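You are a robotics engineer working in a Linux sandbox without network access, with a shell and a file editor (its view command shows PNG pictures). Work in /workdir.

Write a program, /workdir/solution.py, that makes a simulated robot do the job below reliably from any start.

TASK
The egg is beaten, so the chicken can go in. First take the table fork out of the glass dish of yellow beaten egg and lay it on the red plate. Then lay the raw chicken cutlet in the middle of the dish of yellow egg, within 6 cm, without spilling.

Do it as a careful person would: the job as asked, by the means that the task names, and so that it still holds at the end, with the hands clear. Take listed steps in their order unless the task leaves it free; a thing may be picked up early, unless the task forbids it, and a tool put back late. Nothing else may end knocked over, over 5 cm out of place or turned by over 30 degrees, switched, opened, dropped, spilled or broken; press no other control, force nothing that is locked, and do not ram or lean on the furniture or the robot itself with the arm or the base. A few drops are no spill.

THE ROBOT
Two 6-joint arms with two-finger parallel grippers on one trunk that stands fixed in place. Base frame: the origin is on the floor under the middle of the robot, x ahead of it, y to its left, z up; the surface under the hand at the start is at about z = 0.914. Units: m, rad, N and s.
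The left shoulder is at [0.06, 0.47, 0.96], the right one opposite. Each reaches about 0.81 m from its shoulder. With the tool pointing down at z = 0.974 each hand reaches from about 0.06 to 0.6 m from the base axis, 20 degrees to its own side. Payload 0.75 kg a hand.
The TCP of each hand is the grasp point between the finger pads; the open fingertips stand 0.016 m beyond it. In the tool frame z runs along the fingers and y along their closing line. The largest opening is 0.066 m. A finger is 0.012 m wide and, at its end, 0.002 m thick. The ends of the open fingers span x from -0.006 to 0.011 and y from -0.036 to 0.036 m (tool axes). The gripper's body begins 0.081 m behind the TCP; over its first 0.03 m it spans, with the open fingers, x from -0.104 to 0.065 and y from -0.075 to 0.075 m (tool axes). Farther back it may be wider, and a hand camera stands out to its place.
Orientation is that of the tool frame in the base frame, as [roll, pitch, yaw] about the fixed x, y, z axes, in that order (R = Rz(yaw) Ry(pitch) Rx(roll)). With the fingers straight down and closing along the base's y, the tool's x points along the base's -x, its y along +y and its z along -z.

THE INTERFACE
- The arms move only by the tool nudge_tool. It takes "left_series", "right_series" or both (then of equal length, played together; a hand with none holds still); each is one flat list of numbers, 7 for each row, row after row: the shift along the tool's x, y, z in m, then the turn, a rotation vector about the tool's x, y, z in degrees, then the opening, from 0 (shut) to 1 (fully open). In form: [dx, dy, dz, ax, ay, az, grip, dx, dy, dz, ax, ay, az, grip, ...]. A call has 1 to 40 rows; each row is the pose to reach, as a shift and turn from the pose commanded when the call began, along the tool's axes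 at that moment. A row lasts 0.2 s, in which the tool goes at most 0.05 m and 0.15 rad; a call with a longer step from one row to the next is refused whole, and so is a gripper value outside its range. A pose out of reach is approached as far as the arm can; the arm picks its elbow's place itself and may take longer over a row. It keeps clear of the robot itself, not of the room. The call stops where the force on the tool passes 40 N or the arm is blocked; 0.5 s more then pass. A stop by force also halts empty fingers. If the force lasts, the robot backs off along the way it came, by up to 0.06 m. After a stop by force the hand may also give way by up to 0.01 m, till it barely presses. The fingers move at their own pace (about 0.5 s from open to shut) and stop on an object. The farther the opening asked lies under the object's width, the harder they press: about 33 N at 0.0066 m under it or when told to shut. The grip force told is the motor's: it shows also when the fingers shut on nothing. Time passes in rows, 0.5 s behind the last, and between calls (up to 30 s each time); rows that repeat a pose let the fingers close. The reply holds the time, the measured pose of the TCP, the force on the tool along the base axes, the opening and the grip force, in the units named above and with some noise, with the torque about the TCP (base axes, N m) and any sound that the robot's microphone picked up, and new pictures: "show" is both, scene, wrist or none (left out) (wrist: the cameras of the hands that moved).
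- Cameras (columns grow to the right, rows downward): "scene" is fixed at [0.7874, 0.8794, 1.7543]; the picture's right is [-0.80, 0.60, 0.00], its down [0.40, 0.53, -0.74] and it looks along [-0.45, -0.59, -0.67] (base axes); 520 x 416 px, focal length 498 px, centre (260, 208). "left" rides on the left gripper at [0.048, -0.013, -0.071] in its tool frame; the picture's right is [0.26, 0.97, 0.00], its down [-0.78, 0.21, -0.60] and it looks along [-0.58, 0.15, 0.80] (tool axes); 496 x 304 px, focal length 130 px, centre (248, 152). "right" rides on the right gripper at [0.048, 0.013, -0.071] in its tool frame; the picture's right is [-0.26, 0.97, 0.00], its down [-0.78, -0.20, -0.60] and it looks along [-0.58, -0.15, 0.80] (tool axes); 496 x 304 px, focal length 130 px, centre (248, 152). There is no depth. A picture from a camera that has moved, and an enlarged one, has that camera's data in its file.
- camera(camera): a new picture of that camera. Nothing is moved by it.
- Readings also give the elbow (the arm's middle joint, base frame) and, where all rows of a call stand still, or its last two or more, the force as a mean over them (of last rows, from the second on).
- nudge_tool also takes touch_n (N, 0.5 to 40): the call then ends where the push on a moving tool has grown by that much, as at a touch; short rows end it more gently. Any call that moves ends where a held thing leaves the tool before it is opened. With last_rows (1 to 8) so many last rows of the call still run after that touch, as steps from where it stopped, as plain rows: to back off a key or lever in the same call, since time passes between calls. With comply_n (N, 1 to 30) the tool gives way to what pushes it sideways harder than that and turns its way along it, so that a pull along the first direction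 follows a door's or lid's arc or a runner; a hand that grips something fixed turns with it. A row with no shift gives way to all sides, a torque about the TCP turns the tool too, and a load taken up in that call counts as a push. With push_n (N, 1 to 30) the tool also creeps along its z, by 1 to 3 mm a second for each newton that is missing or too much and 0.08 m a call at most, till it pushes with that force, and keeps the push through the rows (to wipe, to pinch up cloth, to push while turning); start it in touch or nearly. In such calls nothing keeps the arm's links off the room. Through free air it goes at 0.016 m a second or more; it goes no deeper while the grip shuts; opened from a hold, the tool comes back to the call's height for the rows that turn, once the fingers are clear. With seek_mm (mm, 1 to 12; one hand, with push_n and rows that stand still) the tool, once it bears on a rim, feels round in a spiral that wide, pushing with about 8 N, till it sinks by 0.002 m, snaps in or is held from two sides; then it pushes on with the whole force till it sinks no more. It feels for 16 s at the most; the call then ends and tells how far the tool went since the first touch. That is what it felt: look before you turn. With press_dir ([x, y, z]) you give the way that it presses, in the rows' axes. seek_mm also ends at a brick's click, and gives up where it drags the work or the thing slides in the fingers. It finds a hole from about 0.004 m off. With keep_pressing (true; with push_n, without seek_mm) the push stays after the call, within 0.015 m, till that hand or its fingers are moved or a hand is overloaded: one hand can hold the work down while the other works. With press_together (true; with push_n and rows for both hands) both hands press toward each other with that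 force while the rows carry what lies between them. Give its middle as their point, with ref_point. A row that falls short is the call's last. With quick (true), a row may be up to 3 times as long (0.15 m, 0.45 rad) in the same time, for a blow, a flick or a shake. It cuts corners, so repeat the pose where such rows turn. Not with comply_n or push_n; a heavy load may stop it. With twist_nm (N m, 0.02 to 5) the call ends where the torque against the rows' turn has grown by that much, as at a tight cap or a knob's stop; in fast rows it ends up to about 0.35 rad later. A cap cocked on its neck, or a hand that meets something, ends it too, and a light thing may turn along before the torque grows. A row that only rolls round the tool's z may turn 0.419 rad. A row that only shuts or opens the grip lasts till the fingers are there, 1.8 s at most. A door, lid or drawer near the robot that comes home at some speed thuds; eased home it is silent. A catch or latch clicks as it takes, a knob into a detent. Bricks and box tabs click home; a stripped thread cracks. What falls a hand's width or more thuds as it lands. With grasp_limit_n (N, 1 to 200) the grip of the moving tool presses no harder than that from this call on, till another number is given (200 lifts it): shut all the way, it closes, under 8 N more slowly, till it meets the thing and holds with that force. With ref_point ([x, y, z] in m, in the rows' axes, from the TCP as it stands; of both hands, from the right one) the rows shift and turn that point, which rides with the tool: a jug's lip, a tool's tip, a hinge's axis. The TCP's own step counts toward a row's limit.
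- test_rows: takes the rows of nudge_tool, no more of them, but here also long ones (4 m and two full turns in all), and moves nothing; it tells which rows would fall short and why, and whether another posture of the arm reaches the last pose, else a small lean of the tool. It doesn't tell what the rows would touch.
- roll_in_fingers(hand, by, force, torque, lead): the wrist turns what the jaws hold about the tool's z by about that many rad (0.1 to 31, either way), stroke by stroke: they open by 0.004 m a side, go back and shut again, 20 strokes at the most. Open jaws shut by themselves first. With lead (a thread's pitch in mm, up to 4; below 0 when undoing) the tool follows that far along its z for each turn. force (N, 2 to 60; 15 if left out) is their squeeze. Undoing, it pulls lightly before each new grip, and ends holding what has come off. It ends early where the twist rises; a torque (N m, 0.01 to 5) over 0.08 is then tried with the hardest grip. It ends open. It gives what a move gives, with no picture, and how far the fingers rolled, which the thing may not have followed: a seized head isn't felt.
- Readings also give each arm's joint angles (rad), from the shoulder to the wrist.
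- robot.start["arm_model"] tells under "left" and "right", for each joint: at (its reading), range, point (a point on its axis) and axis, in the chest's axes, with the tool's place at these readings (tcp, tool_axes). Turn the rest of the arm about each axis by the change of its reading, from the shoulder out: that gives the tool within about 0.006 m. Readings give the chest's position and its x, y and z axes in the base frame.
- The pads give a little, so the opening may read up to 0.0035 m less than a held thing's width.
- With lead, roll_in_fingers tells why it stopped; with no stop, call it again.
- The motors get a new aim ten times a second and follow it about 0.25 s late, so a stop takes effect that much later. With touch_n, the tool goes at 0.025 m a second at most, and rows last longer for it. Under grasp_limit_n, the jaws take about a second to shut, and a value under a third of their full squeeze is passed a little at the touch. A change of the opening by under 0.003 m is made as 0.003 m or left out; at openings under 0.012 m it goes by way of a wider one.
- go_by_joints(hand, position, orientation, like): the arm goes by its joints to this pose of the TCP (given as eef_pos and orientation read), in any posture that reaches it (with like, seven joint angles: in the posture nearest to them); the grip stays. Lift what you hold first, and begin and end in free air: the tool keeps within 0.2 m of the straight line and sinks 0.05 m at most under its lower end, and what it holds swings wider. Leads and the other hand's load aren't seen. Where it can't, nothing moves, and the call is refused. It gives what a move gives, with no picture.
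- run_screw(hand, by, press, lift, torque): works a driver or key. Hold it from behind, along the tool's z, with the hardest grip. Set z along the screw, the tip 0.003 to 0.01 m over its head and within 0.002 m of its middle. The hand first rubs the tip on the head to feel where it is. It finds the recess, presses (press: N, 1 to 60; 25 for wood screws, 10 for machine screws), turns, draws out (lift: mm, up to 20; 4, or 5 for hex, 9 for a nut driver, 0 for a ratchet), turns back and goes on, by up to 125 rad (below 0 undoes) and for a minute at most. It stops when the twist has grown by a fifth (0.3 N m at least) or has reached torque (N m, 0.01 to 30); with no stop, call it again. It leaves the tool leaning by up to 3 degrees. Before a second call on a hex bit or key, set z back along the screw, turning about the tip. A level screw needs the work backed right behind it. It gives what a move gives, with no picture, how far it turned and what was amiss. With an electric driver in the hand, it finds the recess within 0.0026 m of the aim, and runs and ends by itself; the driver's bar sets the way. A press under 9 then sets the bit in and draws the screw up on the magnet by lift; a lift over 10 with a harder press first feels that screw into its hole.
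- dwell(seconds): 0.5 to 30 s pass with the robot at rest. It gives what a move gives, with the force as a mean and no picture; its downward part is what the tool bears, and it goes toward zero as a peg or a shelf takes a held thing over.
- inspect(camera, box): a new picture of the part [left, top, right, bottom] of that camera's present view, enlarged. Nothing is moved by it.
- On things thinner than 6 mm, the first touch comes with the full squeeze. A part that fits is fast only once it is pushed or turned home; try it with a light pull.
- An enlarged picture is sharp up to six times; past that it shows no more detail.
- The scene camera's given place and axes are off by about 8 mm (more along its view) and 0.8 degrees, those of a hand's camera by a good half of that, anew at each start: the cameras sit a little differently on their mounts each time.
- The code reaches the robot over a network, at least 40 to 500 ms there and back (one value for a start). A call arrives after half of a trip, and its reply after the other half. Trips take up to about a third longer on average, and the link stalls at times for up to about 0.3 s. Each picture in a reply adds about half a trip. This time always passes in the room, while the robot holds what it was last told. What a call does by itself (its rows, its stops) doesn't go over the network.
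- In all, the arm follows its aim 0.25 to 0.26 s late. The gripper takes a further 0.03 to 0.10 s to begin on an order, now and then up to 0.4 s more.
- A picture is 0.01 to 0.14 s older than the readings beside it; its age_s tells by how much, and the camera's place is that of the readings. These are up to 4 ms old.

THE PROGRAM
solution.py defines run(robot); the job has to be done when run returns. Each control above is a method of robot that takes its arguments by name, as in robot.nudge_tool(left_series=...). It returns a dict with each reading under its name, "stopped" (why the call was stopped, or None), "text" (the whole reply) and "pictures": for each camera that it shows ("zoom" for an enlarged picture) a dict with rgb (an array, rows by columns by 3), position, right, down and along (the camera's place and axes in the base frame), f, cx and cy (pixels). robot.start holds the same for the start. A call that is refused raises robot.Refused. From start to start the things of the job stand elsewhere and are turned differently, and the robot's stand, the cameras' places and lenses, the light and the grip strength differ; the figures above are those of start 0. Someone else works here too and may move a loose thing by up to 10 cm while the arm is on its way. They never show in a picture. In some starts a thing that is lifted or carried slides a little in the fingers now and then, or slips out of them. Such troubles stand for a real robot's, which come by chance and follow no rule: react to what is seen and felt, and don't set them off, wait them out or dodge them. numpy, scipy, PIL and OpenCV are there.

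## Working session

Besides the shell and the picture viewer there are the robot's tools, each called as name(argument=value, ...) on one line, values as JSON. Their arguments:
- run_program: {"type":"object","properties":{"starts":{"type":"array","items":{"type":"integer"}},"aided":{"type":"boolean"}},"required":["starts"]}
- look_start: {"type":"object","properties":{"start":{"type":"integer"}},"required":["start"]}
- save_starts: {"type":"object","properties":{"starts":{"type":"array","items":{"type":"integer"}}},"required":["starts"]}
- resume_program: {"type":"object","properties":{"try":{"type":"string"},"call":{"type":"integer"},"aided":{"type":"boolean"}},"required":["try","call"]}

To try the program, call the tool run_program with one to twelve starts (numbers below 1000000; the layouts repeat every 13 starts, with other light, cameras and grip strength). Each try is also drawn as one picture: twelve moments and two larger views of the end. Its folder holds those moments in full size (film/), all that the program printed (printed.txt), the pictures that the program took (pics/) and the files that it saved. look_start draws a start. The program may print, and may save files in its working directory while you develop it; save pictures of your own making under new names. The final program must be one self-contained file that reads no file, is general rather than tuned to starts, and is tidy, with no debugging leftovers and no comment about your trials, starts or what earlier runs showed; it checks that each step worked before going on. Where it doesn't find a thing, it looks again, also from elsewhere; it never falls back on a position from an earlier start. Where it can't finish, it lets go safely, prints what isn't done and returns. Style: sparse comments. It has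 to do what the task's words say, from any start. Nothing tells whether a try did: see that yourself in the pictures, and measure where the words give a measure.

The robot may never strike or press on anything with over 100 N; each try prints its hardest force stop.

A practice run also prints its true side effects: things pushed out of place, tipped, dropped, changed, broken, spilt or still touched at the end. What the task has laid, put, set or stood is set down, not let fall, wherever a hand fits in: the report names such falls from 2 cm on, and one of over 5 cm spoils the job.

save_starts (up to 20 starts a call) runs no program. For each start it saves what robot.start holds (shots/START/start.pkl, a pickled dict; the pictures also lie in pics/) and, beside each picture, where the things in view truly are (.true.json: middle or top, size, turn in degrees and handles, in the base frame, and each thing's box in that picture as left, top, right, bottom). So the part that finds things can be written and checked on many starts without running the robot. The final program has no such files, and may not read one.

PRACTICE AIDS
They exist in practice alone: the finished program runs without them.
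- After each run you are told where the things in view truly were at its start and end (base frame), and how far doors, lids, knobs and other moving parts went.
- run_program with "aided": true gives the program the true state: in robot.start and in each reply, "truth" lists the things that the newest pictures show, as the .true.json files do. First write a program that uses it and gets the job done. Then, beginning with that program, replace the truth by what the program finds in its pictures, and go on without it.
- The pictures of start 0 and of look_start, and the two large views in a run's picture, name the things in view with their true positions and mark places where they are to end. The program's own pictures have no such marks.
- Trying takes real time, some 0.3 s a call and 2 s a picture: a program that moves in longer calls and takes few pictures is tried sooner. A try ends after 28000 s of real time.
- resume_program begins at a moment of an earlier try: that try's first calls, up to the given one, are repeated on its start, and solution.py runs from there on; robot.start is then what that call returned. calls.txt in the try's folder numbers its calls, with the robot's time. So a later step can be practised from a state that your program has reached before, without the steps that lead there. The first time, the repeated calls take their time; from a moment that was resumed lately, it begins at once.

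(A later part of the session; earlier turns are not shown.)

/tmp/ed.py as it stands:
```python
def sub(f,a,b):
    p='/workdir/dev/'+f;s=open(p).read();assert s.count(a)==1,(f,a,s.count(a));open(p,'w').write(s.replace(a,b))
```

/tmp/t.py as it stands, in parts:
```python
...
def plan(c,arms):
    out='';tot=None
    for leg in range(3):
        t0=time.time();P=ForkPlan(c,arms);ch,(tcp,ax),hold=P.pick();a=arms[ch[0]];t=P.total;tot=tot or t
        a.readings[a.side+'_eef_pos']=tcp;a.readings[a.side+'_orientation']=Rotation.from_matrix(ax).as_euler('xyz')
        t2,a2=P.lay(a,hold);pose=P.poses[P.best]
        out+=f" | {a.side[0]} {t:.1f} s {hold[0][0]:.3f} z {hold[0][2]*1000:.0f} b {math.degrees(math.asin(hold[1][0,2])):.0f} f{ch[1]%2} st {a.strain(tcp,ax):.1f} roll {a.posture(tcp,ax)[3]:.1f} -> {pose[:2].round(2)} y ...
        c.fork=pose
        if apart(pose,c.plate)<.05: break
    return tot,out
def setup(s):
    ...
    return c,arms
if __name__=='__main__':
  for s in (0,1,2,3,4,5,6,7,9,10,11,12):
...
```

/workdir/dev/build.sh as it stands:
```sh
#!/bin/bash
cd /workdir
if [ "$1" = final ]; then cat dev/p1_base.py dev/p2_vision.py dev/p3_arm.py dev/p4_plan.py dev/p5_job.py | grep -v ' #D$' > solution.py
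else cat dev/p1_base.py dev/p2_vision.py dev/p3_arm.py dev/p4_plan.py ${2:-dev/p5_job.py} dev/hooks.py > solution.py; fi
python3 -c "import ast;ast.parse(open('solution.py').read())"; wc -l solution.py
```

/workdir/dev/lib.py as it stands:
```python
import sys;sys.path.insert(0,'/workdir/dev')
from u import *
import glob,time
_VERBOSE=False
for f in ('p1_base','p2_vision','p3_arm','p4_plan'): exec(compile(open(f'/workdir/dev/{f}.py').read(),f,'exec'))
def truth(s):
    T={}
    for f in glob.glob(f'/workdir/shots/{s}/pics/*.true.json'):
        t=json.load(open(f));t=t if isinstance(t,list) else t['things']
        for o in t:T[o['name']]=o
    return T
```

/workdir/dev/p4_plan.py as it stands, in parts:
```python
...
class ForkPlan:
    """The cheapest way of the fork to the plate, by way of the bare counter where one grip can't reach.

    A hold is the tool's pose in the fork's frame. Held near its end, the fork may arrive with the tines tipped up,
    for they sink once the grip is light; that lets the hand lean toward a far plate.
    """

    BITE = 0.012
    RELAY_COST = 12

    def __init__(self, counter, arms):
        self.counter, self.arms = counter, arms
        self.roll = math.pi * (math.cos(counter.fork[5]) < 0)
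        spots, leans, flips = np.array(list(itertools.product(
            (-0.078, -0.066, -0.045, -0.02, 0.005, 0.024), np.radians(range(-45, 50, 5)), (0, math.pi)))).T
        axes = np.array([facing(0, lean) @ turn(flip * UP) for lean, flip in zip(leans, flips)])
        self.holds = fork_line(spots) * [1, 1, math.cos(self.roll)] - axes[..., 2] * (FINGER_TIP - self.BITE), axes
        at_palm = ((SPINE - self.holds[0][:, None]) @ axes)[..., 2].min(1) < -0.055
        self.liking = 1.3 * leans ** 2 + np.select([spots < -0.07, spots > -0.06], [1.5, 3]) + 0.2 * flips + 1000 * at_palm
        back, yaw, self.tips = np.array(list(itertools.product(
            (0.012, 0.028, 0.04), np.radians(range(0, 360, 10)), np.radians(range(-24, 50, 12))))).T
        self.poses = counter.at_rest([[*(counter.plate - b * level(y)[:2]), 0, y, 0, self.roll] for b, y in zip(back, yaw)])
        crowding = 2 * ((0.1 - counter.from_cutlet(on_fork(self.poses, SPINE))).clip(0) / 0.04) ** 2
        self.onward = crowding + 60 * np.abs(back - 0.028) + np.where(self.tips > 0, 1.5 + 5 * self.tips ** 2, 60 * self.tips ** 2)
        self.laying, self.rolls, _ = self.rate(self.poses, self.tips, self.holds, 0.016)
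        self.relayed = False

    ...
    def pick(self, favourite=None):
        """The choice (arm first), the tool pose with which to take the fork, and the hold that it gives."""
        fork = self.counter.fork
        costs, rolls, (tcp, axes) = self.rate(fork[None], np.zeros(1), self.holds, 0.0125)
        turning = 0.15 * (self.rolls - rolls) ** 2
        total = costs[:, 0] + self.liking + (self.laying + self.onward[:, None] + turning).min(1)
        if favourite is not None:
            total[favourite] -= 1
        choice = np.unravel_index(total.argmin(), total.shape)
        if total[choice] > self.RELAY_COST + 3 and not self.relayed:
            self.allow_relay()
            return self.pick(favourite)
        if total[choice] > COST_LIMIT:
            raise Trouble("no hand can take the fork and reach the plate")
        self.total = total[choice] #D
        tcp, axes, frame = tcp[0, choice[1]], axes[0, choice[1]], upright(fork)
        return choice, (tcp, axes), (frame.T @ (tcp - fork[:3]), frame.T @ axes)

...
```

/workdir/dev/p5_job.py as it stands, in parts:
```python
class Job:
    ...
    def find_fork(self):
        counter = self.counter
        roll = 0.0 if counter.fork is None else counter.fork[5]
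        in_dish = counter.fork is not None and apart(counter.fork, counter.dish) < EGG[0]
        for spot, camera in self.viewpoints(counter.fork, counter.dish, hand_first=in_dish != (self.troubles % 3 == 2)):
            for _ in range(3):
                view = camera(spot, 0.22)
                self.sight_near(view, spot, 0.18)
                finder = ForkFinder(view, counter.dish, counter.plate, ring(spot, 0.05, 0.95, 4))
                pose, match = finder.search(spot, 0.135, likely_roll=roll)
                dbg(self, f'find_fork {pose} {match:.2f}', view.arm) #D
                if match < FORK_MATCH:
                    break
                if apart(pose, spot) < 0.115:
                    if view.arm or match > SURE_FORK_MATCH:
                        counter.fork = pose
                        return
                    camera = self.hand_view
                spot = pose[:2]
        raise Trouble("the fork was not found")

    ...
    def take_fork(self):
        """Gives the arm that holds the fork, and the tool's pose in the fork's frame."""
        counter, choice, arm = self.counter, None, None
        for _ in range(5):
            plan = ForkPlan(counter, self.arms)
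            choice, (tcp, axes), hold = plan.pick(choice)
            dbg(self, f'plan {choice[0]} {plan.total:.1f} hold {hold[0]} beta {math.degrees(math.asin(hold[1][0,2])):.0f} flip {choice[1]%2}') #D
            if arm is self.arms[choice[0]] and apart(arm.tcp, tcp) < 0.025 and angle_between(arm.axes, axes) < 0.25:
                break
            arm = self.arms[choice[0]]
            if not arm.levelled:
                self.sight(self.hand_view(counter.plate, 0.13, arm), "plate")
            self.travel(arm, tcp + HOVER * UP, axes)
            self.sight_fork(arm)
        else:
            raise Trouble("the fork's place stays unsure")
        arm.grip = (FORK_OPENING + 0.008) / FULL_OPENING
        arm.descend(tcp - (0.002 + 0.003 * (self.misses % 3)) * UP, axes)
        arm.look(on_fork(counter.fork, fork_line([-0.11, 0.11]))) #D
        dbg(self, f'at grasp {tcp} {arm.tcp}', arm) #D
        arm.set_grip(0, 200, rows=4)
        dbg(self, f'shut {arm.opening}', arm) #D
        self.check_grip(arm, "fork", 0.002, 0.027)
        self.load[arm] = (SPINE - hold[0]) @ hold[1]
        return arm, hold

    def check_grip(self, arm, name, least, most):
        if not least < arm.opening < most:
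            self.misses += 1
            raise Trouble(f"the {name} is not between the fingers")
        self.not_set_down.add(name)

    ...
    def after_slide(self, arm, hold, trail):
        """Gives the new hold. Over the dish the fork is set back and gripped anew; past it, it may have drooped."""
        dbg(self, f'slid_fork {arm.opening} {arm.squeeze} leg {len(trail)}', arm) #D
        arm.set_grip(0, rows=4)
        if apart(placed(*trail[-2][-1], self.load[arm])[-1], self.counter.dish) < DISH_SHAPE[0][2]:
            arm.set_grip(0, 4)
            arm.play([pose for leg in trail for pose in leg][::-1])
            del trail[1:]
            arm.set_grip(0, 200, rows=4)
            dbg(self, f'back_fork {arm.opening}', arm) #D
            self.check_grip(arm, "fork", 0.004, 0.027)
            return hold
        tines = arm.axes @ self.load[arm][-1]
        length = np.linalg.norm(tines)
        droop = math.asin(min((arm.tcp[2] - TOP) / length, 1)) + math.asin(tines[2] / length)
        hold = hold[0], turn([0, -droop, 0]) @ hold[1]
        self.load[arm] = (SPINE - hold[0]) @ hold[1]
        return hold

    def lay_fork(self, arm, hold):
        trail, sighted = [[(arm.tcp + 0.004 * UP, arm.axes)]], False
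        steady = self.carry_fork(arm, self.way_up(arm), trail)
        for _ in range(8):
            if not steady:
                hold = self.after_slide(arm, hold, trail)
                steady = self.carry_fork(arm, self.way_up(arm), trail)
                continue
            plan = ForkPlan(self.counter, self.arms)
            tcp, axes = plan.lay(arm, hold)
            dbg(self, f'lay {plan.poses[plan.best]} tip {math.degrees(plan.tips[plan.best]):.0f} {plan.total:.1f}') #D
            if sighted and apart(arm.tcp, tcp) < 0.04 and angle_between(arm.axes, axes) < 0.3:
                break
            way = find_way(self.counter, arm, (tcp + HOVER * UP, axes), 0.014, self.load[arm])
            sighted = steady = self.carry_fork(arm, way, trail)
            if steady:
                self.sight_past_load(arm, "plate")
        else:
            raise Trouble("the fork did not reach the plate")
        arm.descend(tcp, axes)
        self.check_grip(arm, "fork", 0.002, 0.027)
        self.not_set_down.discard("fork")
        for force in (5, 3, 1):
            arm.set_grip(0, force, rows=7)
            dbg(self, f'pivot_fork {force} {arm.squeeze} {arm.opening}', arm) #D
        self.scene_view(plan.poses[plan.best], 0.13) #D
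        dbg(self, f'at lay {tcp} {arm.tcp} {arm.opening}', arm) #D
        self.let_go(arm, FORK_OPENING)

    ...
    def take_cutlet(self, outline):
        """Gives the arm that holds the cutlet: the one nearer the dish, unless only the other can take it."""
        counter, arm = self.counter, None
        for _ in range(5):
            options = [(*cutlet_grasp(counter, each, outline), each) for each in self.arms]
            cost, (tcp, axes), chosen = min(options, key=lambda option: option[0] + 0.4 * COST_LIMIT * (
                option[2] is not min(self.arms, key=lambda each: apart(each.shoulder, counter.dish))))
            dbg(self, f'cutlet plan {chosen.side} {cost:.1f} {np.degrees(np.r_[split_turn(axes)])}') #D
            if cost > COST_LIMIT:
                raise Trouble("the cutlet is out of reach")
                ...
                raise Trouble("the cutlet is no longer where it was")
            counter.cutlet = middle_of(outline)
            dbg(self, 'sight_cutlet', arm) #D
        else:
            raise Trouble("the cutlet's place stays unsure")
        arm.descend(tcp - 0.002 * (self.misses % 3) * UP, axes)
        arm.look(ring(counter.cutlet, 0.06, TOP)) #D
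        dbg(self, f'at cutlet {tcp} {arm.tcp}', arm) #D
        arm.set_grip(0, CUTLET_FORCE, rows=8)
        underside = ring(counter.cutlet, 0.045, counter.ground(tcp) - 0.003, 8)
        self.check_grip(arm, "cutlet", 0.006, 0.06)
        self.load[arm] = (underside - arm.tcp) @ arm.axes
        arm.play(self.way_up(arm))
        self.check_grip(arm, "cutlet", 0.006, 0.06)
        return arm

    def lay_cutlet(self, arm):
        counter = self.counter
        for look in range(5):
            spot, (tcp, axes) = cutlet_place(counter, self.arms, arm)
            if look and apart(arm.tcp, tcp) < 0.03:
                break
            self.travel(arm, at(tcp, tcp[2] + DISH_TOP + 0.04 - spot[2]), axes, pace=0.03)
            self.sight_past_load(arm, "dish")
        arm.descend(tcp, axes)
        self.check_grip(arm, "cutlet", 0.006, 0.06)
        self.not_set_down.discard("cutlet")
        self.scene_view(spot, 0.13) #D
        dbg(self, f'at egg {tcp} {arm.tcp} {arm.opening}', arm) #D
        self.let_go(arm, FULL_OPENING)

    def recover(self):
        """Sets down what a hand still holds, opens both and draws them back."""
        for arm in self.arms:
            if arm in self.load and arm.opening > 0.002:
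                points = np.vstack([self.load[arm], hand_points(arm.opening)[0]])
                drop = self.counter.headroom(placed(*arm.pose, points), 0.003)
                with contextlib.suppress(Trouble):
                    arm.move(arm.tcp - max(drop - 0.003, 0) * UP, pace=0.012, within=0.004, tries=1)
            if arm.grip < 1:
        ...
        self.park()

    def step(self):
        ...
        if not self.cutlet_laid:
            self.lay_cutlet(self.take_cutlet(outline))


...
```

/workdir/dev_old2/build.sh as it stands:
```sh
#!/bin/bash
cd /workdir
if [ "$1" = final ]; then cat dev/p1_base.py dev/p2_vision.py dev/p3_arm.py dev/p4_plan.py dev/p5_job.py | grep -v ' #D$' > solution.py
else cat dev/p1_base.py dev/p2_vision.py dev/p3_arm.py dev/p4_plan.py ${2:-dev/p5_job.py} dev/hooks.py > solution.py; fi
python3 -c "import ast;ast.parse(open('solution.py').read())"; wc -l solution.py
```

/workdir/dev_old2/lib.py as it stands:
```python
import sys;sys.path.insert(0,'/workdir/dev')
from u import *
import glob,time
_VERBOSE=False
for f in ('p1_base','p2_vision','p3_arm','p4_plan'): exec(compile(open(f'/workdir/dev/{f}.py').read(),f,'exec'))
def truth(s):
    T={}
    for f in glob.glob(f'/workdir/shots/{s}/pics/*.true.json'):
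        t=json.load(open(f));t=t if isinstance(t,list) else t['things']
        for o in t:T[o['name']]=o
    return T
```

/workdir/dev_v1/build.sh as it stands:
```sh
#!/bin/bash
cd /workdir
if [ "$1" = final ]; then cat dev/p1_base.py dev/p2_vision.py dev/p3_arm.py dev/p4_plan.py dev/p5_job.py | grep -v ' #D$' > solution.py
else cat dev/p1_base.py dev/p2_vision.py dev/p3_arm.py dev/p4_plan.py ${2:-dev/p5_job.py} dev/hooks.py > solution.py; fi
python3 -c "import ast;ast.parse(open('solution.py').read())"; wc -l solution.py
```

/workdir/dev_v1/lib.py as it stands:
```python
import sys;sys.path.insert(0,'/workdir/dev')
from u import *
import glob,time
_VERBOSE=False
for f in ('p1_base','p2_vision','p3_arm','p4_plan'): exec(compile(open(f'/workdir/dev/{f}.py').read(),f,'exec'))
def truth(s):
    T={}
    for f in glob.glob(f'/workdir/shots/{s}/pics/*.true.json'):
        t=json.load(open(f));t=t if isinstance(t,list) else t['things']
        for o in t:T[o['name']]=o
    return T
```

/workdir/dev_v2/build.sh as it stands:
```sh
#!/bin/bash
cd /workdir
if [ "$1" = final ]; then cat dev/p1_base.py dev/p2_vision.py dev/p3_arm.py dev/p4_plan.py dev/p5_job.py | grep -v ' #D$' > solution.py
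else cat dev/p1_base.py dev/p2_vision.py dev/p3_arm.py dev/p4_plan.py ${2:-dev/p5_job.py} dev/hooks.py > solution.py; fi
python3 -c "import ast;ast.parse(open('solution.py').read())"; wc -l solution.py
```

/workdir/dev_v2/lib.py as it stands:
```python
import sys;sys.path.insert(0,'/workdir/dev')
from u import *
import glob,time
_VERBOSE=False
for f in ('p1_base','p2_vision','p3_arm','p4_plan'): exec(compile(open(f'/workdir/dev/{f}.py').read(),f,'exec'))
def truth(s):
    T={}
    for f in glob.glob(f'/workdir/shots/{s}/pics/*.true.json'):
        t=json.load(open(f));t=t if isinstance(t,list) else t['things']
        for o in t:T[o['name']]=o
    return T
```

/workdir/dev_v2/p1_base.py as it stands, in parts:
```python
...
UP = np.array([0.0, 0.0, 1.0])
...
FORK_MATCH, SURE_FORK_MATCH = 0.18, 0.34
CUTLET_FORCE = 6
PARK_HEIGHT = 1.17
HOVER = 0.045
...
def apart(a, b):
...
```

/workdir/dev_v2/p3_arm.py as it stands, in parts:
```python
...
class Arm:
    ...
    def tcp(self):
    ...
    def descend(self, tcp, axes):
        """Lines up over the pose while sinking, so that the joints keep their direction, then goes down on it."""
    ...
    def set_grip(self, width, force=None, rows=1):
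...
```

View /workdir/runs/021_start13/film.png

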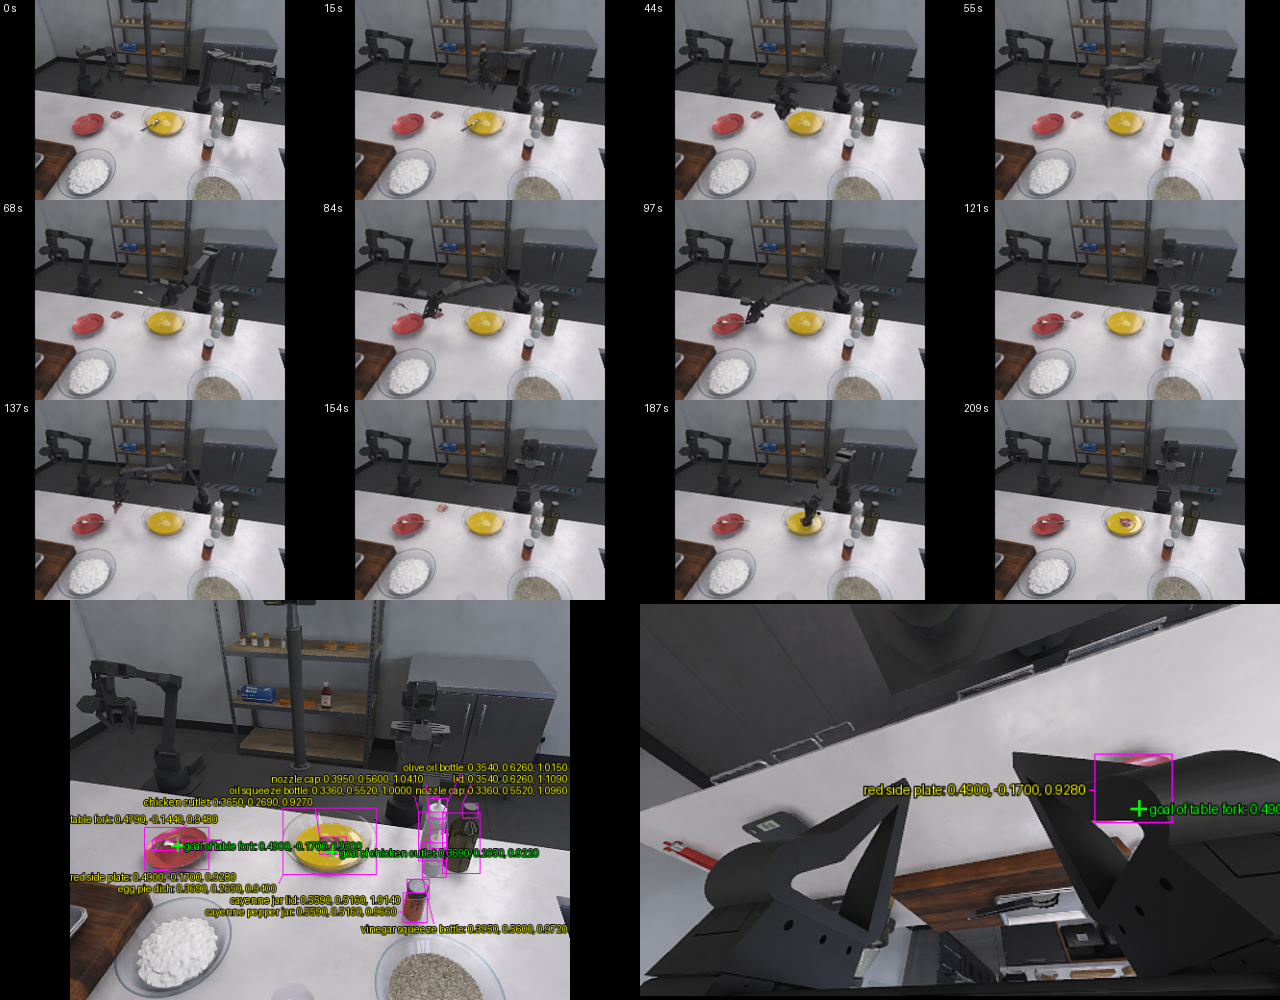

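```bash
cd /workdir; cat > dev/cv.py <<'EOF'
import pickle,numpy as np,glob,sys,os,math
from scipy.spatial.transform import Rotation
for run in sorted(glob.glob('/workdir/runs/*_start*')):
    n0=int(run.split('/')[-1][:3])
    if not int(sys.argv[1])<=n0<=int(sys.argv[2]) or not os.path.exists(run+'/log.pkl'): continue
    L=[x for x in pickle.load(open(run+'/log.pkl','rb')) if len(x)==4 and x[1]=='nudge_tool']
    for i,(n,name,a,d) in enumerate(L):
        h='left' if 'left_series' in a else 'right'
        if a.get('grasp_limit_n') in (6,) and d[h+'_eef_pos'][2]<.96 and L[i-1][3][h+'_opening']>.05:
            R=Rotation.from_euler('xyz',d[h+'_orientation']).as_matrix()
            out=f"{run.split('/')[-1]:14} {n} z{d[h+'_eef_pos'][2]:.4f} lean {math.degrees(math.acos(-R[2,2])):.0f} Fz {L[i-1][3][h+'_force'][2]:.0f}>{d[h+'_force'][2]:.0f}:"
            for n,name,a,d in L[i:i+7]:
                if a[h+'_series'][-1]>0: break
                t=d.get('truth'); t=t if isinstance(t,list) or t is None else t['things']
                c=[o for o in (t or []) if 'cutlet' in o['name']]
                out+=f" o{d[h+'_opening']*1000:.0f} F{d[h+'_grasp_force']:.0f}"+(f" dz{(c[0]['centre'][2]-d[h+'_eef_pos'][2])*1000:.0f}" if c else '')+';'
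            print(out)
EOF
python3 dev/cv.py 10 21
```

```text
010_start0     71 z0.9315 lean 26 Fz 16>8: o34 F4 dz2; o27 F4 dz3; o27 F3 dz0; o27 F4 dz0; o27 F4 dz-0;
010_start2     37 z0.9392 lean 15 Fz 17>12: o52 F4 dz-16; o30 F2 dz-7; o23 F4 dz-5; o20 F5 dz-4; o20 F4 dz-4;
012_start11    40 z0.9357 lean 32 Fz 16>9: o34 F4 dz-2; o26 F5 dz-0; o26 F5 dz0; o26 F4 dz0; o26 F4 dz0; o26 F4 dz0;
012_start3     37 z0.9295 lean 12 Fz 7>4: o28 F4 dz4; o28 F4 dz2; o27 F4 dz2; o27 F4 dz2; o27 F4 dz3; o27 F4 dz2;
012_start7     52 z0.9345 lean 8 Fz 14>11: o33 F4 dz-13; o7 F0 dz-50; o0 F0 dz-20;
012_start7     72 z0.9293 lean 8 Fz 9>5: o32 F4 dz1; o24 F4 dz4; o24 F4 dz3; o24 F4 dz3; o24 F4 dz2; o24 F4 dz2; o24 F4 dz3;
014_start0     44 z0.9348 lean 28 Fz 10>13: o52 F4 dz-12; o33 F3 dz-3; o24 F4 dz-1; o22 F4 dz-1; o22 F4 dz-1; o22 F5 dz-1; o22 F4 dz-1;
014_start1     40 z0.9296 lean 13 Fz 7>1: o25 F5 dz4; o25 F4 dz5; o25 F5 dz4; o25 F4 dz3; o25 F4 dz2;
014_start11    38 z0.9353 lean 28 Fz 13>7: o47 F4 dz-10; o29 F3 dz-2; o27 F4 dz-1; o27 F3 dz-1; o27 F4 dz0;
014_start2     39 z0.9402 lean 19 Fz 17>8: o42 F4 dz-9; o27 F4 dz-6; o27 F4 dz-5; o27 F4 dz-4; o24 F4 dz-3;
014_start4     63 z0.9315 lean 20 Fz 6>2: o27 F4 dz3; o27 F4 dz3; o27 F4 dz4; o27 F4 dz3; o27 F4 dz4;
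014_start5     41 z0.9354 lean 28 Fz 17>10: o48 F4 dz-8; o28 F4 dz-1; o25 F4 dz1; o25 F4 dz1; o25 F4 dz1; o25 F4 dz2; o25 F4 dz1;
019_start0     80 z0.9316 lean 26 Fz 15>6: o45 F3 dz-5; o28 F4 dz3; o24 F5 dz-1; o24 F4 dz-1; o24 F5 dz-0;
019_start10    56 z0.9323 lean 25 Fz 14>13: o49 F4 dz-9; o30 F3 dz2; o24 F4 dz3; o24 F4 dz3; o24 F4 dz3;
019_start12    53 z0.9314 lean 9 Fz 7>2: o29 F4 dz3; o26 F4 dz3; o26 F4 dz3; o26 F4 dz3; o26 F4 dz3;
019_start6     54 z0.9315 lean 21 Fz 7>7: o39 F4 dz2; o26 F4 dz5; o26 F4 dz4; o26 F4 dz4; o26 F4 dz4; o26 F4 dz4;
019_start9     141 z0.9338 lean 25 Fz 15>8: o43 F3 dz-4; o24 F5 dz2; o24 F5 dz4; o24 F4 dz4; o24 F4 dz4;
021_start13    65 z0.9313 lean 26 Fz 15>14: o59 F4 dz-10; o31 F1 dz-36; o0 F0 dz-98;
021_start13    81 z0.9357 lean 28 Fz 6>4: o33 F4 dz-8; o23 F4 dz-5; o23 F4 dz-6; o23 F4 dz-6; o23 F3 dz-6; o21 F4 dz-4;
021_start15    56 z0.9404 lean 18 Fz 19>14: o50 F3 dz-16; o30 F4 dz-7; o27 F4 dz-5; o27 F4 dz-4; o26 F4 dz-3;
021_start21    59 z0.9318 lean 9 Fz 10>6: o31 F5 dz1; o25 F4 dz3; o23 F4 dz3; o23 F4 dz3; o23 F3 dz3;
021_start22    56 z0.9337 lean 26 Fz 11>6: o37 F4 dz-1; o25 F4 dz2; o25 F4 dz2; o25 F4 dz3; o25 F4 dz3; o25 F4 dz3;
021_start24    64 z0.9353 lean 28 Fz 17>4: o45 F3 dz-8; o26 F4 dz-0; o26 F3 dz0; o26 F4 dz0; o26 F4 dz0; o26 F4 dz0; o26 F4 dz0;
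021_start25    56 z0.9337 lean 10 Fz 6>5: o40 F4 dz-8; o31 F4 dz-5; o28 F4 dz-4; o28 F4 dz-4; o28 F4 dz-4;
```

```bash
cd /workdir; python3 dev/m.py 3 0.85 21:13:64 21:13:80 21:15:55 21:24:63 21:21:58 21:22:55; grep -h cutlet shots/0/pics/*scene.true.json | head -c 600; python3 - <<'EOF'
import json,glob
for f in glob.glob('/workdir/shots/0/pics/*scene*.true.json'):
    t=json.load(open(f));t=t if isinstance(t,list) else t['things']
    print([o for o in t if 'cutlet' in o['name']])
EOF
```

```text
[(258, 422, 3), (258, 422, 3), (258, 422, 3), (258, 422, 3), (258, 422, 3), (258, 422, 3)]
{"time_s": 0.0, "things": [{"name": "table fork", "centre": [0.438, 0.202, 0.963], "size": [0.202, 0.025, 0.017], "yaw": 165.0, "tilt": 21, "foot_top_z": [0.919, 1.006], "box": [156, 242, 241, 257]}, {"name": "red side plate", "centre": [0.49, -0.17, 0.928], "size": [0.18, 0.18, 0.029], "yaw": -107.0, "tilt": 0, "foot_top_z": [0.914, 0.943], "box": [74, 161, 145, 205]}, {"name": "chicken cutlet", "centre": [0.357, -0.05, 0.921], "corners": [[0.378, -0.085, 0.919], [0.392, -0.041, 0.92], [0.341, -0.017, 0.919], [0.34, -0.083, 0.921]], "top_z": 0.932, "box": [162, 181, 192, 200]}, {"name": "egg [{'name': 'chicken cutlet', 'centre': [0.357, -0.05, 0.921], 'corners': [[0.378, -0.085, 0.919], [0.392, -0.041, 0.92], [0.341, -0.017, 0.919], [0.34, -0.083, 0.921]], 'top_z': 0.932, 'box': [162, 181, 192, 200]}]
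```

View /workdir/view/a.png

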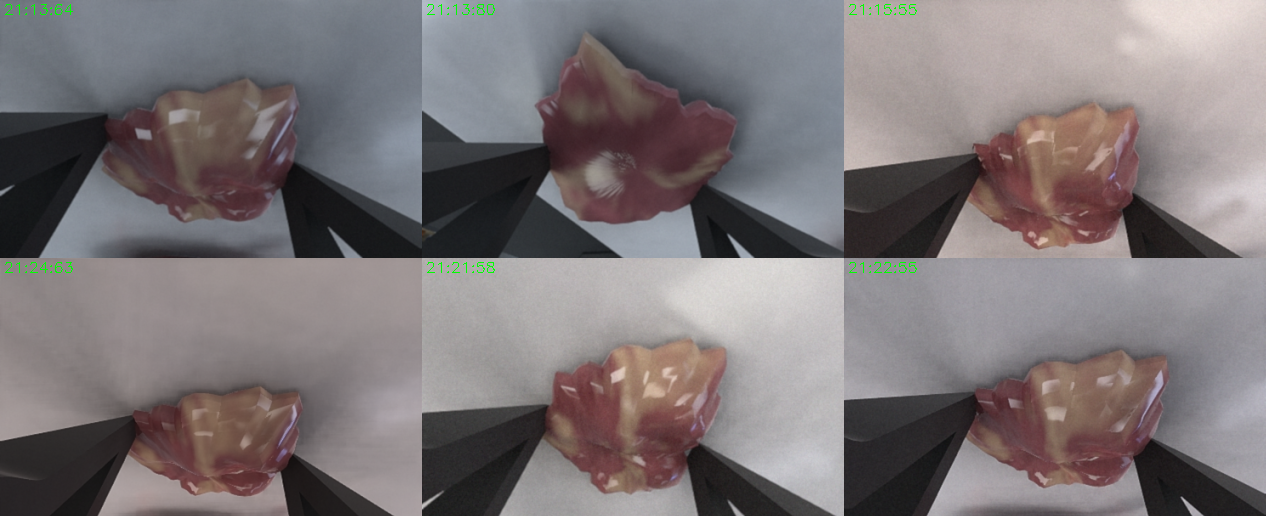

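```bash
cd /workdir; cat > solution.py <<'EOF'
import numpy as np
from scipy.spatial.transform import Rotation
def run(robot):
    R=Rotation.from_euler('xyz',robot.start['left_orientation']).as_matrix()
    def go(n,g,dz=0,**k):
        rows=[]
        for i in range(n): rows+=[*map(float,R.T@np.array([0,0,dz*(i+1)/n])),0,0,0,g/0.066]
        d=robot.nudge_tool(left_series=rows,show='none',**k)
        c=[o for o in d.get('truth',[]) if 'cutlet' in o['name']]
        print(n,g,dz,k,d['time_s'],d['left_eef_pos'],d['left_force'],d['left_opening'],d['left_grasp_force'],d['stopped'],c and (c[0]['centre'],c[0]['top_z']))
    go(4,.034,grasp_limit_n=12)
    go(3,.034)
    go(5,0,grasp_limit_n=6)
    go(3,0)
    go(6,0,.06)
    go(3,0)
    go(6,0,-.057)
    go(3,.066)
    go(4,.066,.08)
EOF
```

```text
(no output)
```

resume_program(try="021_start13", call=63, aided=true)

```text
start 13: the program ran to its end; ended at 147 s after 9 calls; force stops 0; side effects: none; picture: runs/022_start13/film.png
truly, at the start (base frame, m): table fork middle [0.438, 0.202, 0.963], turned 165.0 degrees; red side plate middle [0.49, -0.17, 0.928], turned -107.0 degrees; chicken cutlet middle [0.357, -0.05, 0.921]; egg pie dish middle [0.367, 0.265, 0.94], turned -161.0 degrees; lid middle [0.354, 0.626, 1.109], turned -90.0 degrees; olive oil bottle middle [0.354, 0.626, 1.015], turned -90.0 degrees; nozzle cap middle [0.336, 0.552, 1.096], turned -80.0 degrees; nozzle cap middle [0.395, 0.56, 1.041], turned -80.0 degrees; oil squeeze bottle middle [0.336, 0.552, 1.0], turned -80.0 degrees; vinegar squeeze bottle middle [0.395, 0.56, 0.972], turned -80.0 degrees; cayenne jar lid middle [0.559, 0.516, 1.014], turned -38.0 degrees; cayenne pepper jar middle [0.559, 0.516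, 0.966], turned -38.0 degrees
truly, at the end (base frame, m): table fork middle [0.479, -0.144, 0.948], turned -72.0 degrees; red side plate middle [0.49, -0.17, 0.928], turned -107.0 degrees; chicken cutlet middle [0.348, -0.059, 0.921]; egg pie dish middle [0.367, 0.265, 0.94], turned -161.0 degrees; cornstarch pie dish middle [0.781, 0.006, 0.936], turned -90.0 degrees
truly, parts that move: dish cupboard left door turns from 0 (shut) to 105 (open) degrees: 0 at the start, 0 to 0 on the way, 0 at the end
4 0.034 0 {'grasp_limit_n': 12} 134.4 [0.3483, -0.0414, 0.9314] [-4.7, 9.9, 6.8] 0.0354 4.2 None ([0.357, -0.049, 0.933], 0.947)
3 0.034 0 {} 135.7 [0.3483, -0.0413, 0.9314] [-4.0, 9.4, 6.4] 0.0352 4.2 None ([0.358, -0.049, 0.933], 0.947)
5 0 0 {'grasp_limit_n': 6} 137.4 [0.3482, -0.0416, 0.9314] [-5.3, 12.3, 5.9] 0.0316 4.3 None ([0.357, -0.049, 0.934], 0.948)
3 0 0 {} 138.7 [0.3481, -0.0417, 0.9314] [-4.2, 10.8, 6.2] 0.0314 3.7 None ([0.357, -0.05, 0.934], 0.948)
6 0 0.06 {} 140.6 [0.3458, -0.0406, 0.9623] [-2.5, 3.5, -8.4] 0.0269 3.7 None ([0.356, -0.048, 0.966], 0.98)
3 0 0 {} 141.9 [0.3456, -0.0407, 0.9631] [-1.5, 3.2, -7.9] 0.0268 3.4 None ([0.356, -0.048, 0.967], 0.981)
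6 0 -0.057 {} 143.8 [0.3457, -0.0416, 0.9314] [3.7, -7.7, 13.2] 0.0269 3.7 None ([0.355, -0.05, 0.935], 0.95)
3 0.066 0 {} 145.3 [0.3377, -0.0469, 0.9319] [-3.2, -1.4, 6.2] 0.0652 0.1 None ([0.348, -0.059, 0.922], 0.933)
4 0.066 0.08 {} 146.9 [0.3439, -0.0428, 0.9862] [-3.0, 3.5, -7.2] 0.0659 0.2 None ([0.348, -0.059, 0.921], 0.932)
```

```bash
cd /workdir; export OMP_NUM_THREADS=1 OPENBLAS_NUM_THREADS=1; cat > /tmp/e4.py <<'EOF'
exec(open('/tmp/ed.py').read())
sub('p1_base.py','''CUTLET_FORCE = 6
''','''CUTLET_FORCE, CUTLET_FOLD = 6, 0.034
HELD_WIDTH = {"fork": (0.001, 0.027), "cutlet": (0.006, 0.045)}
''')
sub('p5_job.py','''    def check_grip(self, arm, name, least, most):
        if not least''','''    def check_grip(self, arm, name):
        least, most = HELD_WIDTH[name]
        if not least''')
s=open('/workdir/dev/p5_job.py').read()
for a in ('"fork", 0.002, 0.027)','"fork", 0.004, 0.027)'): s=s.replace(a,'"fork")')
s=s.replace('"cutlet", 0.006, 0.06)','"cutlet")')
open('/workdir/dev/p5_job.py','w').write(s)
sub('p5_job.py','''        arm.set_grip(0, CUTLET_FORCE, rows=8)
''','''        arm.set_grip(CUTLET_FOLD, 2 * CUTLET_FORCE, rows=5)
        arm.set_grip(0, CUTLET_FORCE, rows=7)
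        stopped_short = np.clip(arm.tcp[2] - tcp[2], 0, 0.008)
''')
sub('p5_job.py','''        self.check_grip(arm, "cutlet")
        return arm

    def lay_cutlet(self, arm):''','''        self.check_grip(arm, "cutlet")
        return arm, stopped_short

    def lay_cutlet(self, arm, stopped_short):''')
sub('p5_job.py','''        """Gives the arm that holds the cutlet: the one nearer the dish, unless only the other can take it."""''',
'''        """Gives the arm that holds the cutlet, and how much sooner than reckoned its fingertips met the counter."""''')
sub('p5_job.py','''        arm.descend(tcp, axes)
        self.check_grip(arm, "cutlet")''','''        arm.descend(tcp + stopped_short * UP, axes)
        self.check_grip(arm, "cutlet")''')
sub('p5_job.py','self.lay_cutlet(self.take_cutlet(outline))','self.lay_cutlet(*self.take_cutlet(outline))')
sub('p5_job.py','if arm in self.load and arm.opening > 0.002:','if arm in self.load and arm.opening > 0.001:')
sub('p5_job.py','''                    if view.arm or match > SURE_FORK_MATCH:
                        counter.fork = pose
''','''                    if view.arm or match > SURE_FORK_MATCH or counter.fork_laid and apart(pose, counter.fork) < 0.02:
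                        counter.fork = pose
''')
EOF
python3 /tmp/e4.py; dev/build.sh; sed -i 's/RELAY_COST = 12/RELAY_COST = -8/; s/> self.RELAY_COST + 3 and/> self.RELAY_COST + 12 and/' solution.py; grep -n RELAY_COST solution.py
```

```text
1306 solution.py
744:    RELAY_COST = -8
774:            self.onward = np.r_[self.onward, self.RELAY_COST + (costs + rest).min((0, 2))]
797:        if total[choice] > self.RELAY_COST + 12 and not self.relayed:
812:        if total[best] > self.RELAY_COST + 6 and not self.relayed:
```

```bash
cd /workdir; export OMP_NUM_THREADS=1 OPENBLAS_NUM_THREADS=1; dev/build.sh; python3 - <<'EOF'
s=open('/workdir/solution.py').read()
s=s.replace("        self.counter, self.arms = counter, arms\n","        self.counter, self.arms = counter, arms\n        self.RELAY_COST = -8 if apart(counter.fork, counter.dish) < 0.15 else 12\n")
open('/workdir/solution.py','w').write(s)
EOF
cat > /tmp/t3.py <<'EOF'
exec(open('/tmp/t.py').read().split("if __name__")[0])
oi=ForkPlan.__init__
def ini(self,c,a):
    self.RELAY_COST=-8 if apart(c.fork,c.dish)<.15 else 12; oi(self,c,a)
ForkPlan.__init__=ini
for s in (0,1,5,10,11):
    print(s,plan(*setup(s))[1].replace(' | ','\n    '))
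EOF
python3 /tmp/t3.py
```

```text
1306 solution.py
0 
    l -0.6 s -0.066 z -0 b 0 f1 st 0.0 roll -0.4 -> [0.43 0.07] yaw 30 off 0.253 tip 0 lean 0 st 0.6 cut 0.08 2.2s
    r 3.8 s -0.068 z 9 b 25 f0 st 0.4 roll 0.7 -> [ 0.46 -0.17] yaw 10 off 0.028 tip 0 lean 23 st 0.0 cut 0.14 1.4s
1 
    l -2.2 s -0.066 z -0 b 0 f0 st 0.0 roll 1.3 -> [0.45 0.12] yaw 0 off 0.126 tip 0 lean 0 st 0.0 cut 0.12 1.6s
    l 3.5 s -0.067 z 9 b 15 f0 st 0.0 roll -1.0 -> [0.48 0.02] yaw 320 off 0.028 tip 0 lean 13 st 0.3 cut 0.09 1.5sTraceback (most recent call last):
  File "/tmp/t3.py", line 7, in <module>
    print(s,plan(*setup(s))[1].replace(' | ','\n    '))
            ~~~~^^^^^^^^^^^
  File "<string>", line 8, in plan
ValueError: math domain error
```

```bash
cd /workdir; export OMP_NUM_THREADS=1 OPENBLAS_NUM_THREADS=1; sed -i 's/math.acos(-a2\[2,2\])/math.acos(min(-a2[2,2],1))/' /tmp/t.py; python3 /tmp/t3.py
```

```text
0 
    l -0.6 s -0.066 z -0 b 0 f1 st 0.0 roll -0.4 -> [0.43 0.07] yaw 30 off 0.253 tip 0 lean 0 st 0.6 cut 0.08 2.4s
    r 3.8 s -0.068 z 9 b 25 f0 st 0.4 roll 0.7 -> [ 0.46 -0.17] yaw 10 off 0.028 tip 0 lean 23 st 0.0 cut 0.14 1.6s
1 
    l -2.2 s -0.066 z -0 b 0 f0 st 0.0 roll 1.3 -> [0.45 0.12] yaw 0 off 0.126 tip 0 lean 0 st 0.0 cut 0.12 1.9s
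    l 3.5 s -0.067 z 9 b 15 f0 st 0.0 roll -1.0 -> [0.48 0.02] yaw 320 off 0.028 tip 0 lean 13 st 0.3 cut 0.09 1.3s
5 
    l -0.0 s -0.066 z -0 b 0 f1 st 0.5 roll -0.4 -> [0.43 0.12] yaw 15 off 0.217 tip 0 lean 0 st 0.0 cut 0.11 1.5s
    r 4.9 s -0.069 z 8 b 45 f0 st 1.0 roll 1.3 -> [ 0.5  -0.08] yaw 10 off 0.028 tip 0 lean 43 st 0.0 cut 0.09 1.7s
10 
    l -0.5 s -0.066 z -0 b 0 f0 st 0.1 roll 2.1 -> [0.43 0.07] yaw 345 off 0.198 tip 0 lean 0 st 0.0 cut 0.08 2.0s
    l 5.0 s -0.069 z 8 b 40 f0 st 0.0 roll -1.4 -> [ 0.54 -0.05] yaw 300 off 0.028 tip 0 lean 38 st 0.4 cut 0.09 1.5s
11 
    l 0.6 s -0.066 z -0 b 0 f1 st 0.6 roll -0.7 -> [0.43 0.04] yaw 15 off 0.221 tip 0 lean 0 st 0.8 cut 0.07 1.6s
    r 3.8 s -0.068 z 9 b 25 f0 st 0.4 roll 1.0 -> [ 0.48 -0.16] yaw 0 off 0.028 tip 0 lean 23 st 0.0 cut 0.11 1.3s
```

run_program(starts=[11,26,18,23], aided=true)

```text
start 11: the program ran to its end; ended at 481 s after 150 calls; force stops 0; side effects: none; picture: runs/023_start11/film.png
truly, at the start (base frame, m): table fork middle [0.495, 0.185, 0.963], turned -173.0 degrees; red side plate middle [0.503, -0.162, 0.928], turned 11.0 degrees; chicken cutlet middle [0.357, -0.05, 0.921]; egg pie dish middle [0.406, 0.217, 0.94], turned -139.0 degrees; nozzle cap middle [0.336, 0.552, 1.096], turned -80.0 degrees; oil squeeze bottle middle [0.336, 0.552, 1.0], turned -80.0 degrees; vinegar squeeze bottle middle [0.395, 0.56, 0.972], turned -80.0 degrees; cayenne jar lid middle [0.559, 0.516, 1.014], turned -38.0 degrees; lid middle [0.354, 0.626, 1.109], turned -90.0 degrees; cayenne pepper jar middle [0.559, 0.516, 0.966], turned -38.0 degrees
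truly, at the end (base frame, m): table fork middle [0.423, 0.048, 0.922], turned 14.0 degrees; red side plate middle [0.503, -0.162, 0.928], turned 11.0 degrees; chicken cutlet middle [0.357, -0.05, 0.921]; egg pie dish middle [0.406, 0.217, 0.94], turned -139.0 degrees; nozzle cap middle [0.336, 0.552, 1.096], turned -80.0 degrees; lid middle [0.354, 0.626, 1.109], turned -90.0 degrees; oil squeeze bottle middle [0.336, 0.552, 1.0], turned -80.0 degrees; olive oil bottle middle [0.354, 0.626, 1.015], turned -90.0 degrees; vinegar squeeze bottle middle [0.395, 0.56, 0.972], turned -80.0 degrees; cayenne jar lid middle [0.559, 0.516, 1.014], turned -38.0 degrees; cayenne pepper jar middle [0.559, 0.516, 0.966], turned -38.0 degrees
truly, parts that move: utensil unit top drawer slides from 0 (shut) to 460 (open) mm: 0 at the start, 0 to 0 on the way, 0 at the end
Looking again: the fork is no longer where it was
Looking again: the fork is no longer where it was
Looking again: the fork is no longer where it was
Looking again: the fork is no longer where it was
Looking again: the fork is no longer where it was
Looking again: the fork is no longer where it was
Looking again: the fork is no longer where it was
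Looking again: the fork is no longer where it was
Looking again: the fork is no longer where it was
Looking again: the fork is no longer where it was
Looking again: the fork is no longer where it was
Looking again: the fork is no longer where it was
Looking again: the fork is no longer where it was
Not done: the fork is not known to lie on the red plate.
Not done: the cutlet is not known to lie in the middle of the egg.

start 26: the program ran to its end; ended at 463 s after 149 calls; force stops 0; side effects: none; picture: runs/023_start26/film.png
truly, at the start (base frame, m): table fork middle [0.438, 0.202, 0.963], turned 165.0 degrees; red side plate middle [0.49, -0.17, 0.928], turned -107.0 degrees; chicken cutlet middle [0.357, -0.05, 0.921]; egg pie dish middle [0.367, 0.265, 0.94], turned -161.0 degrees; nozzle cap middle [0.336, 0.552, 1.096], turned -80.0 degrees; oil squeeze bottle middle [0.336, 0.552, 1.0], turned -80.0 degrees; nozzle cap middle [0.395, 0.56, 1.041], turned -80.0 degrees; vinegar squeeze bottle middle [0.395, 0.56, 0.972], turned -80.0 degrees; cayenne jar lid middle [0.559, 0.516, 1.014], turned -38.0 degrees
truly, at the end (base frame, m): table fork middle [0.403, 0.063, 0.922], turned 46.0 degrees; red side plate middle [0.49, -0.17, 0.928], turned -107.0 degrees; chicken cutlet middle [0.357, -0.05, 0.921]; egg pie dish middle [0.367, 0.265, 0.94], turned -161.0 degrees; nozzle cap middle [0.336, 0.552, 1.096], turned -80.0 degrees; lid middle [0.354, 0.626, 1.109], turned -90.0 degrees; oil squeeze bottle middle [0.336, 0.552, 1.0], turned -80.0 degrees; nozzle cap middle [0.395, 0.56, 1.041], turned -80.0 degrees; olive oil bottle middle [0.354, 0.626, 1.015], turned -90.0 degrees; vinegar squeeze bottle middle [0.395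, 0.56, 0.972], turned -80.0 degrees; cayenne jar lid middle [0.559, 0.516, 1.014], turned -38.0 degrees; cayenne pepper jar middle [0.559, 0.516, 0.966], turned -38.0 degrees
Looking again: the fork is no longer where it was
Looking again: the fork is no longer where it was
Looking again: the fork is no longer where it was
Looking again: the fork is no longer where it was
Looking again: the fork is no longer where it was
Looking again: the fork is no longer where it was
Looking again: the fork is no longer where it was
Looking again: the fork is no longer where it was
Looking again: the fork is no longer where it was
Looking again: the fork is no longer where it was
Looking again: the fork is no longer where it was
Looking again: the fork is no longer where it was
Looking again: the fork is no longer where it was
Not done: the fork is not known to lie on the red plate.
Not done: the cutlet is not known to lie in the middle of the egg.

start 18: the program ran to its end; ended at 528 s after 165 calls; force stops 0; side effects: none; picture: runs/023_start18/film.png
truly, at the start (base frame, m): table fork middle [0.524, 0.251, 0.963], turned 175.0 degrees; red side plate middle [0.523, -0.074, 0.928], turned -127.0 degrees; chicken cutlet middle [0.407, 0.0, 0.921]; egg pie dish middle [0.444, 0.301, 0.94], turned -151.0 degrees; lid middle [0.404, 0.676, 1.109], turned -90.0 degrees; olive oil bottle middle [0.404, 0.676, 1.015], turned -90.0 degrees; nozzle cap middle [0.386, 0.602, 1.096], turned -80.0 degrees; oil squeeze bottle middle [0.386, 0.602, 1.0], turned -80.0 degrees; nozzle cap middle [0.445, 0.61, 1.041], turned -80.0 degrees; vinegar squeeze bottle middle [0.445, 0.61, 0.972], turned -80.0 degrees; cayenne jar lid middle [0.61, 0.566, 1.014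], turned -38.0 degrees; cayenne pepper jar middle [0.61, 0.566, 0.966], turned -38.0 degrees
truly, at the end (base frame, m): table fork middle [0.427, 0.122, 0.922], turned 13.0 degrees; red side plate middle [0.523, -0.074, 0.928], turned -127.0 degrees; chicken cutlet middle [0.407, 0.0, 0.921]; egg pie dish middle [0.444, 0.301, 0.94], turned -151.0 degrees; nozzle cap middle [0.386, 0.602, 1.096], turned -80.0 degrees; oil squeeze bottle middle [0.386, 0.602, 1.0], turned -80.0 degrees; lid middle [0.404, 0.676, 1.109], turned -90.0 degrees; nozzle cap middle [0.445, 0.61, 1.041], turned -80.0 degrees; olive oil bottle middle [0.404, 0.676, 1.015], turned -90.0 degrees; vinegar squeeze bottle middle [0.445, 0.61, 0.972], turned -80.0 degrees; cayenne jar lid middle [0.61, 0.566, 1.014], turned -38.0 degrees; cayenne pepper jar middle [0.61, 0.566, 0.966], turned -38.0 degrees
truly, parts that move: utensil unit top drawer slides from 0 (shut) to 460 (open) mm: 0 at the start, 0 to 0 on the way, 0 at the end
Looking again: the fork is no longer where it was
Looking again: the fork is no longer where it was
Looking again: the fork is no longer where it was
Looking again: the fork is no longer where it was
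Looking again: the fork is no longer where it was
Looking again: the fork is no longer where it was
Looking again: the fork is no longer where it was
Looking again: the fork is no longer where it was
Looking again: the fork is no longer where it was
Looking again: the fork is no longer where it was
Looking again: the fork is no longer where it was
Looking again: the fork is no longer where it was
Looking again: the fork is no longer where it was
Not done: the fork is not known to lie on the red plate.
Not done: the cutlet is not known to lie in the middle of the egg.

start 23: the program ran to its end; ended at 533 s after 166 calls; force stops 0; side effects: none; picture: runs/023_start23/film.png
truly, at the start (base frame, m): table fork middle [0.53, 0.344, 0.963], turned -140.0 degrees; red side plate middle [0.555, -0.075, 0.928], turned -49.0 degrees; chicken cutlet middle [0.407, 0.0, 0.921]; egg pie dish middle [0.438, 0.323, 0.94], turned -107.0 degrees; lid middle [0.404, 0.676, 1.109], turned -90.0 degrees; nozzle cap middle [0.386, 0.602, 1.096], turned -80.0 degrees; olive oil bottle middle [0.404, 0.676, 1.015], turned -90.0 degrees; oil squeeze bottle middle [0.386, 0.602, 1.0], turned -80.0 degrees; nozzle cap middle [0.445, 0.61, 1.041], turned -80.0 degrees; vinegar squeeze bottle middle [0.445, 0.61, 0.972], turned -80.0 degrees; cayenne jar lid middle [0.609, 0.566, 1.014], turned -38.0 degrees
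truly, at the end (base frame, m): table fork middle [0.424, 0.121, 0.922], turned 31.0 degrees; red side plate middle [0.555, -0.075, 0.928], turned -49.0 degrees; chicken cutlet middle [0.407, 0.0, 0.921]; egg pie dish middle [0.438, 0.323, 0.94], turned -107.0 degrees; nozzle cap middle [0.386, 0.602, 1.096], turned -80.0 degrees; oil squeeze bottle middle [0.386, 0.602, 1.0], turned -80.0 degrees; lid middle [0.404, 0.676, 1.109], turned -90.0 degrees; nozzle cap middle [0.445, 0.61, 1.041], turned -80.0 degrees; olive oil bottle middle [0.404, 0.676, 1.015], turned -90.0 degrees; vinegar squeeze bottle middle [0.445, 0.61, 0.972], turned -80.0 degrees; cayenne jar lid middle [0.609, 0.566, 1.014], turned -38.0 degrees; cayenne pepper jar middle [0.609, 0.566, 0.966], turned -38.0 degrees
truly, parts that move: utensil unit top drawer slides from 0 (shut) to 460 (open) mm: 0 at the start, 0 to 0 on the way, 0 at the end
Looking again: the fork is no longer where it was
Looking again: the fork is no longer where it was
Looking again: the fork is no longer where it was
Looking again: the fork is no longer where it was
Looking again: the fork is no longer where it was
Looking again: the fork is no longer where it was
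Looking again: the fork is no longer where it was
Looking again: the fork is no longer where it was
Looking again: the fork is no longer where it was
Looking again: the fork is no longer where it was
Looking again: the fork is no longer where it was
Looking again: the fork is no longer where it was
Looking again: the fork is no longer where it was
Not done: the fork is not known to lie on the red plate.
Not done: the cutlet is not known to lie in the middle of the egg.
```

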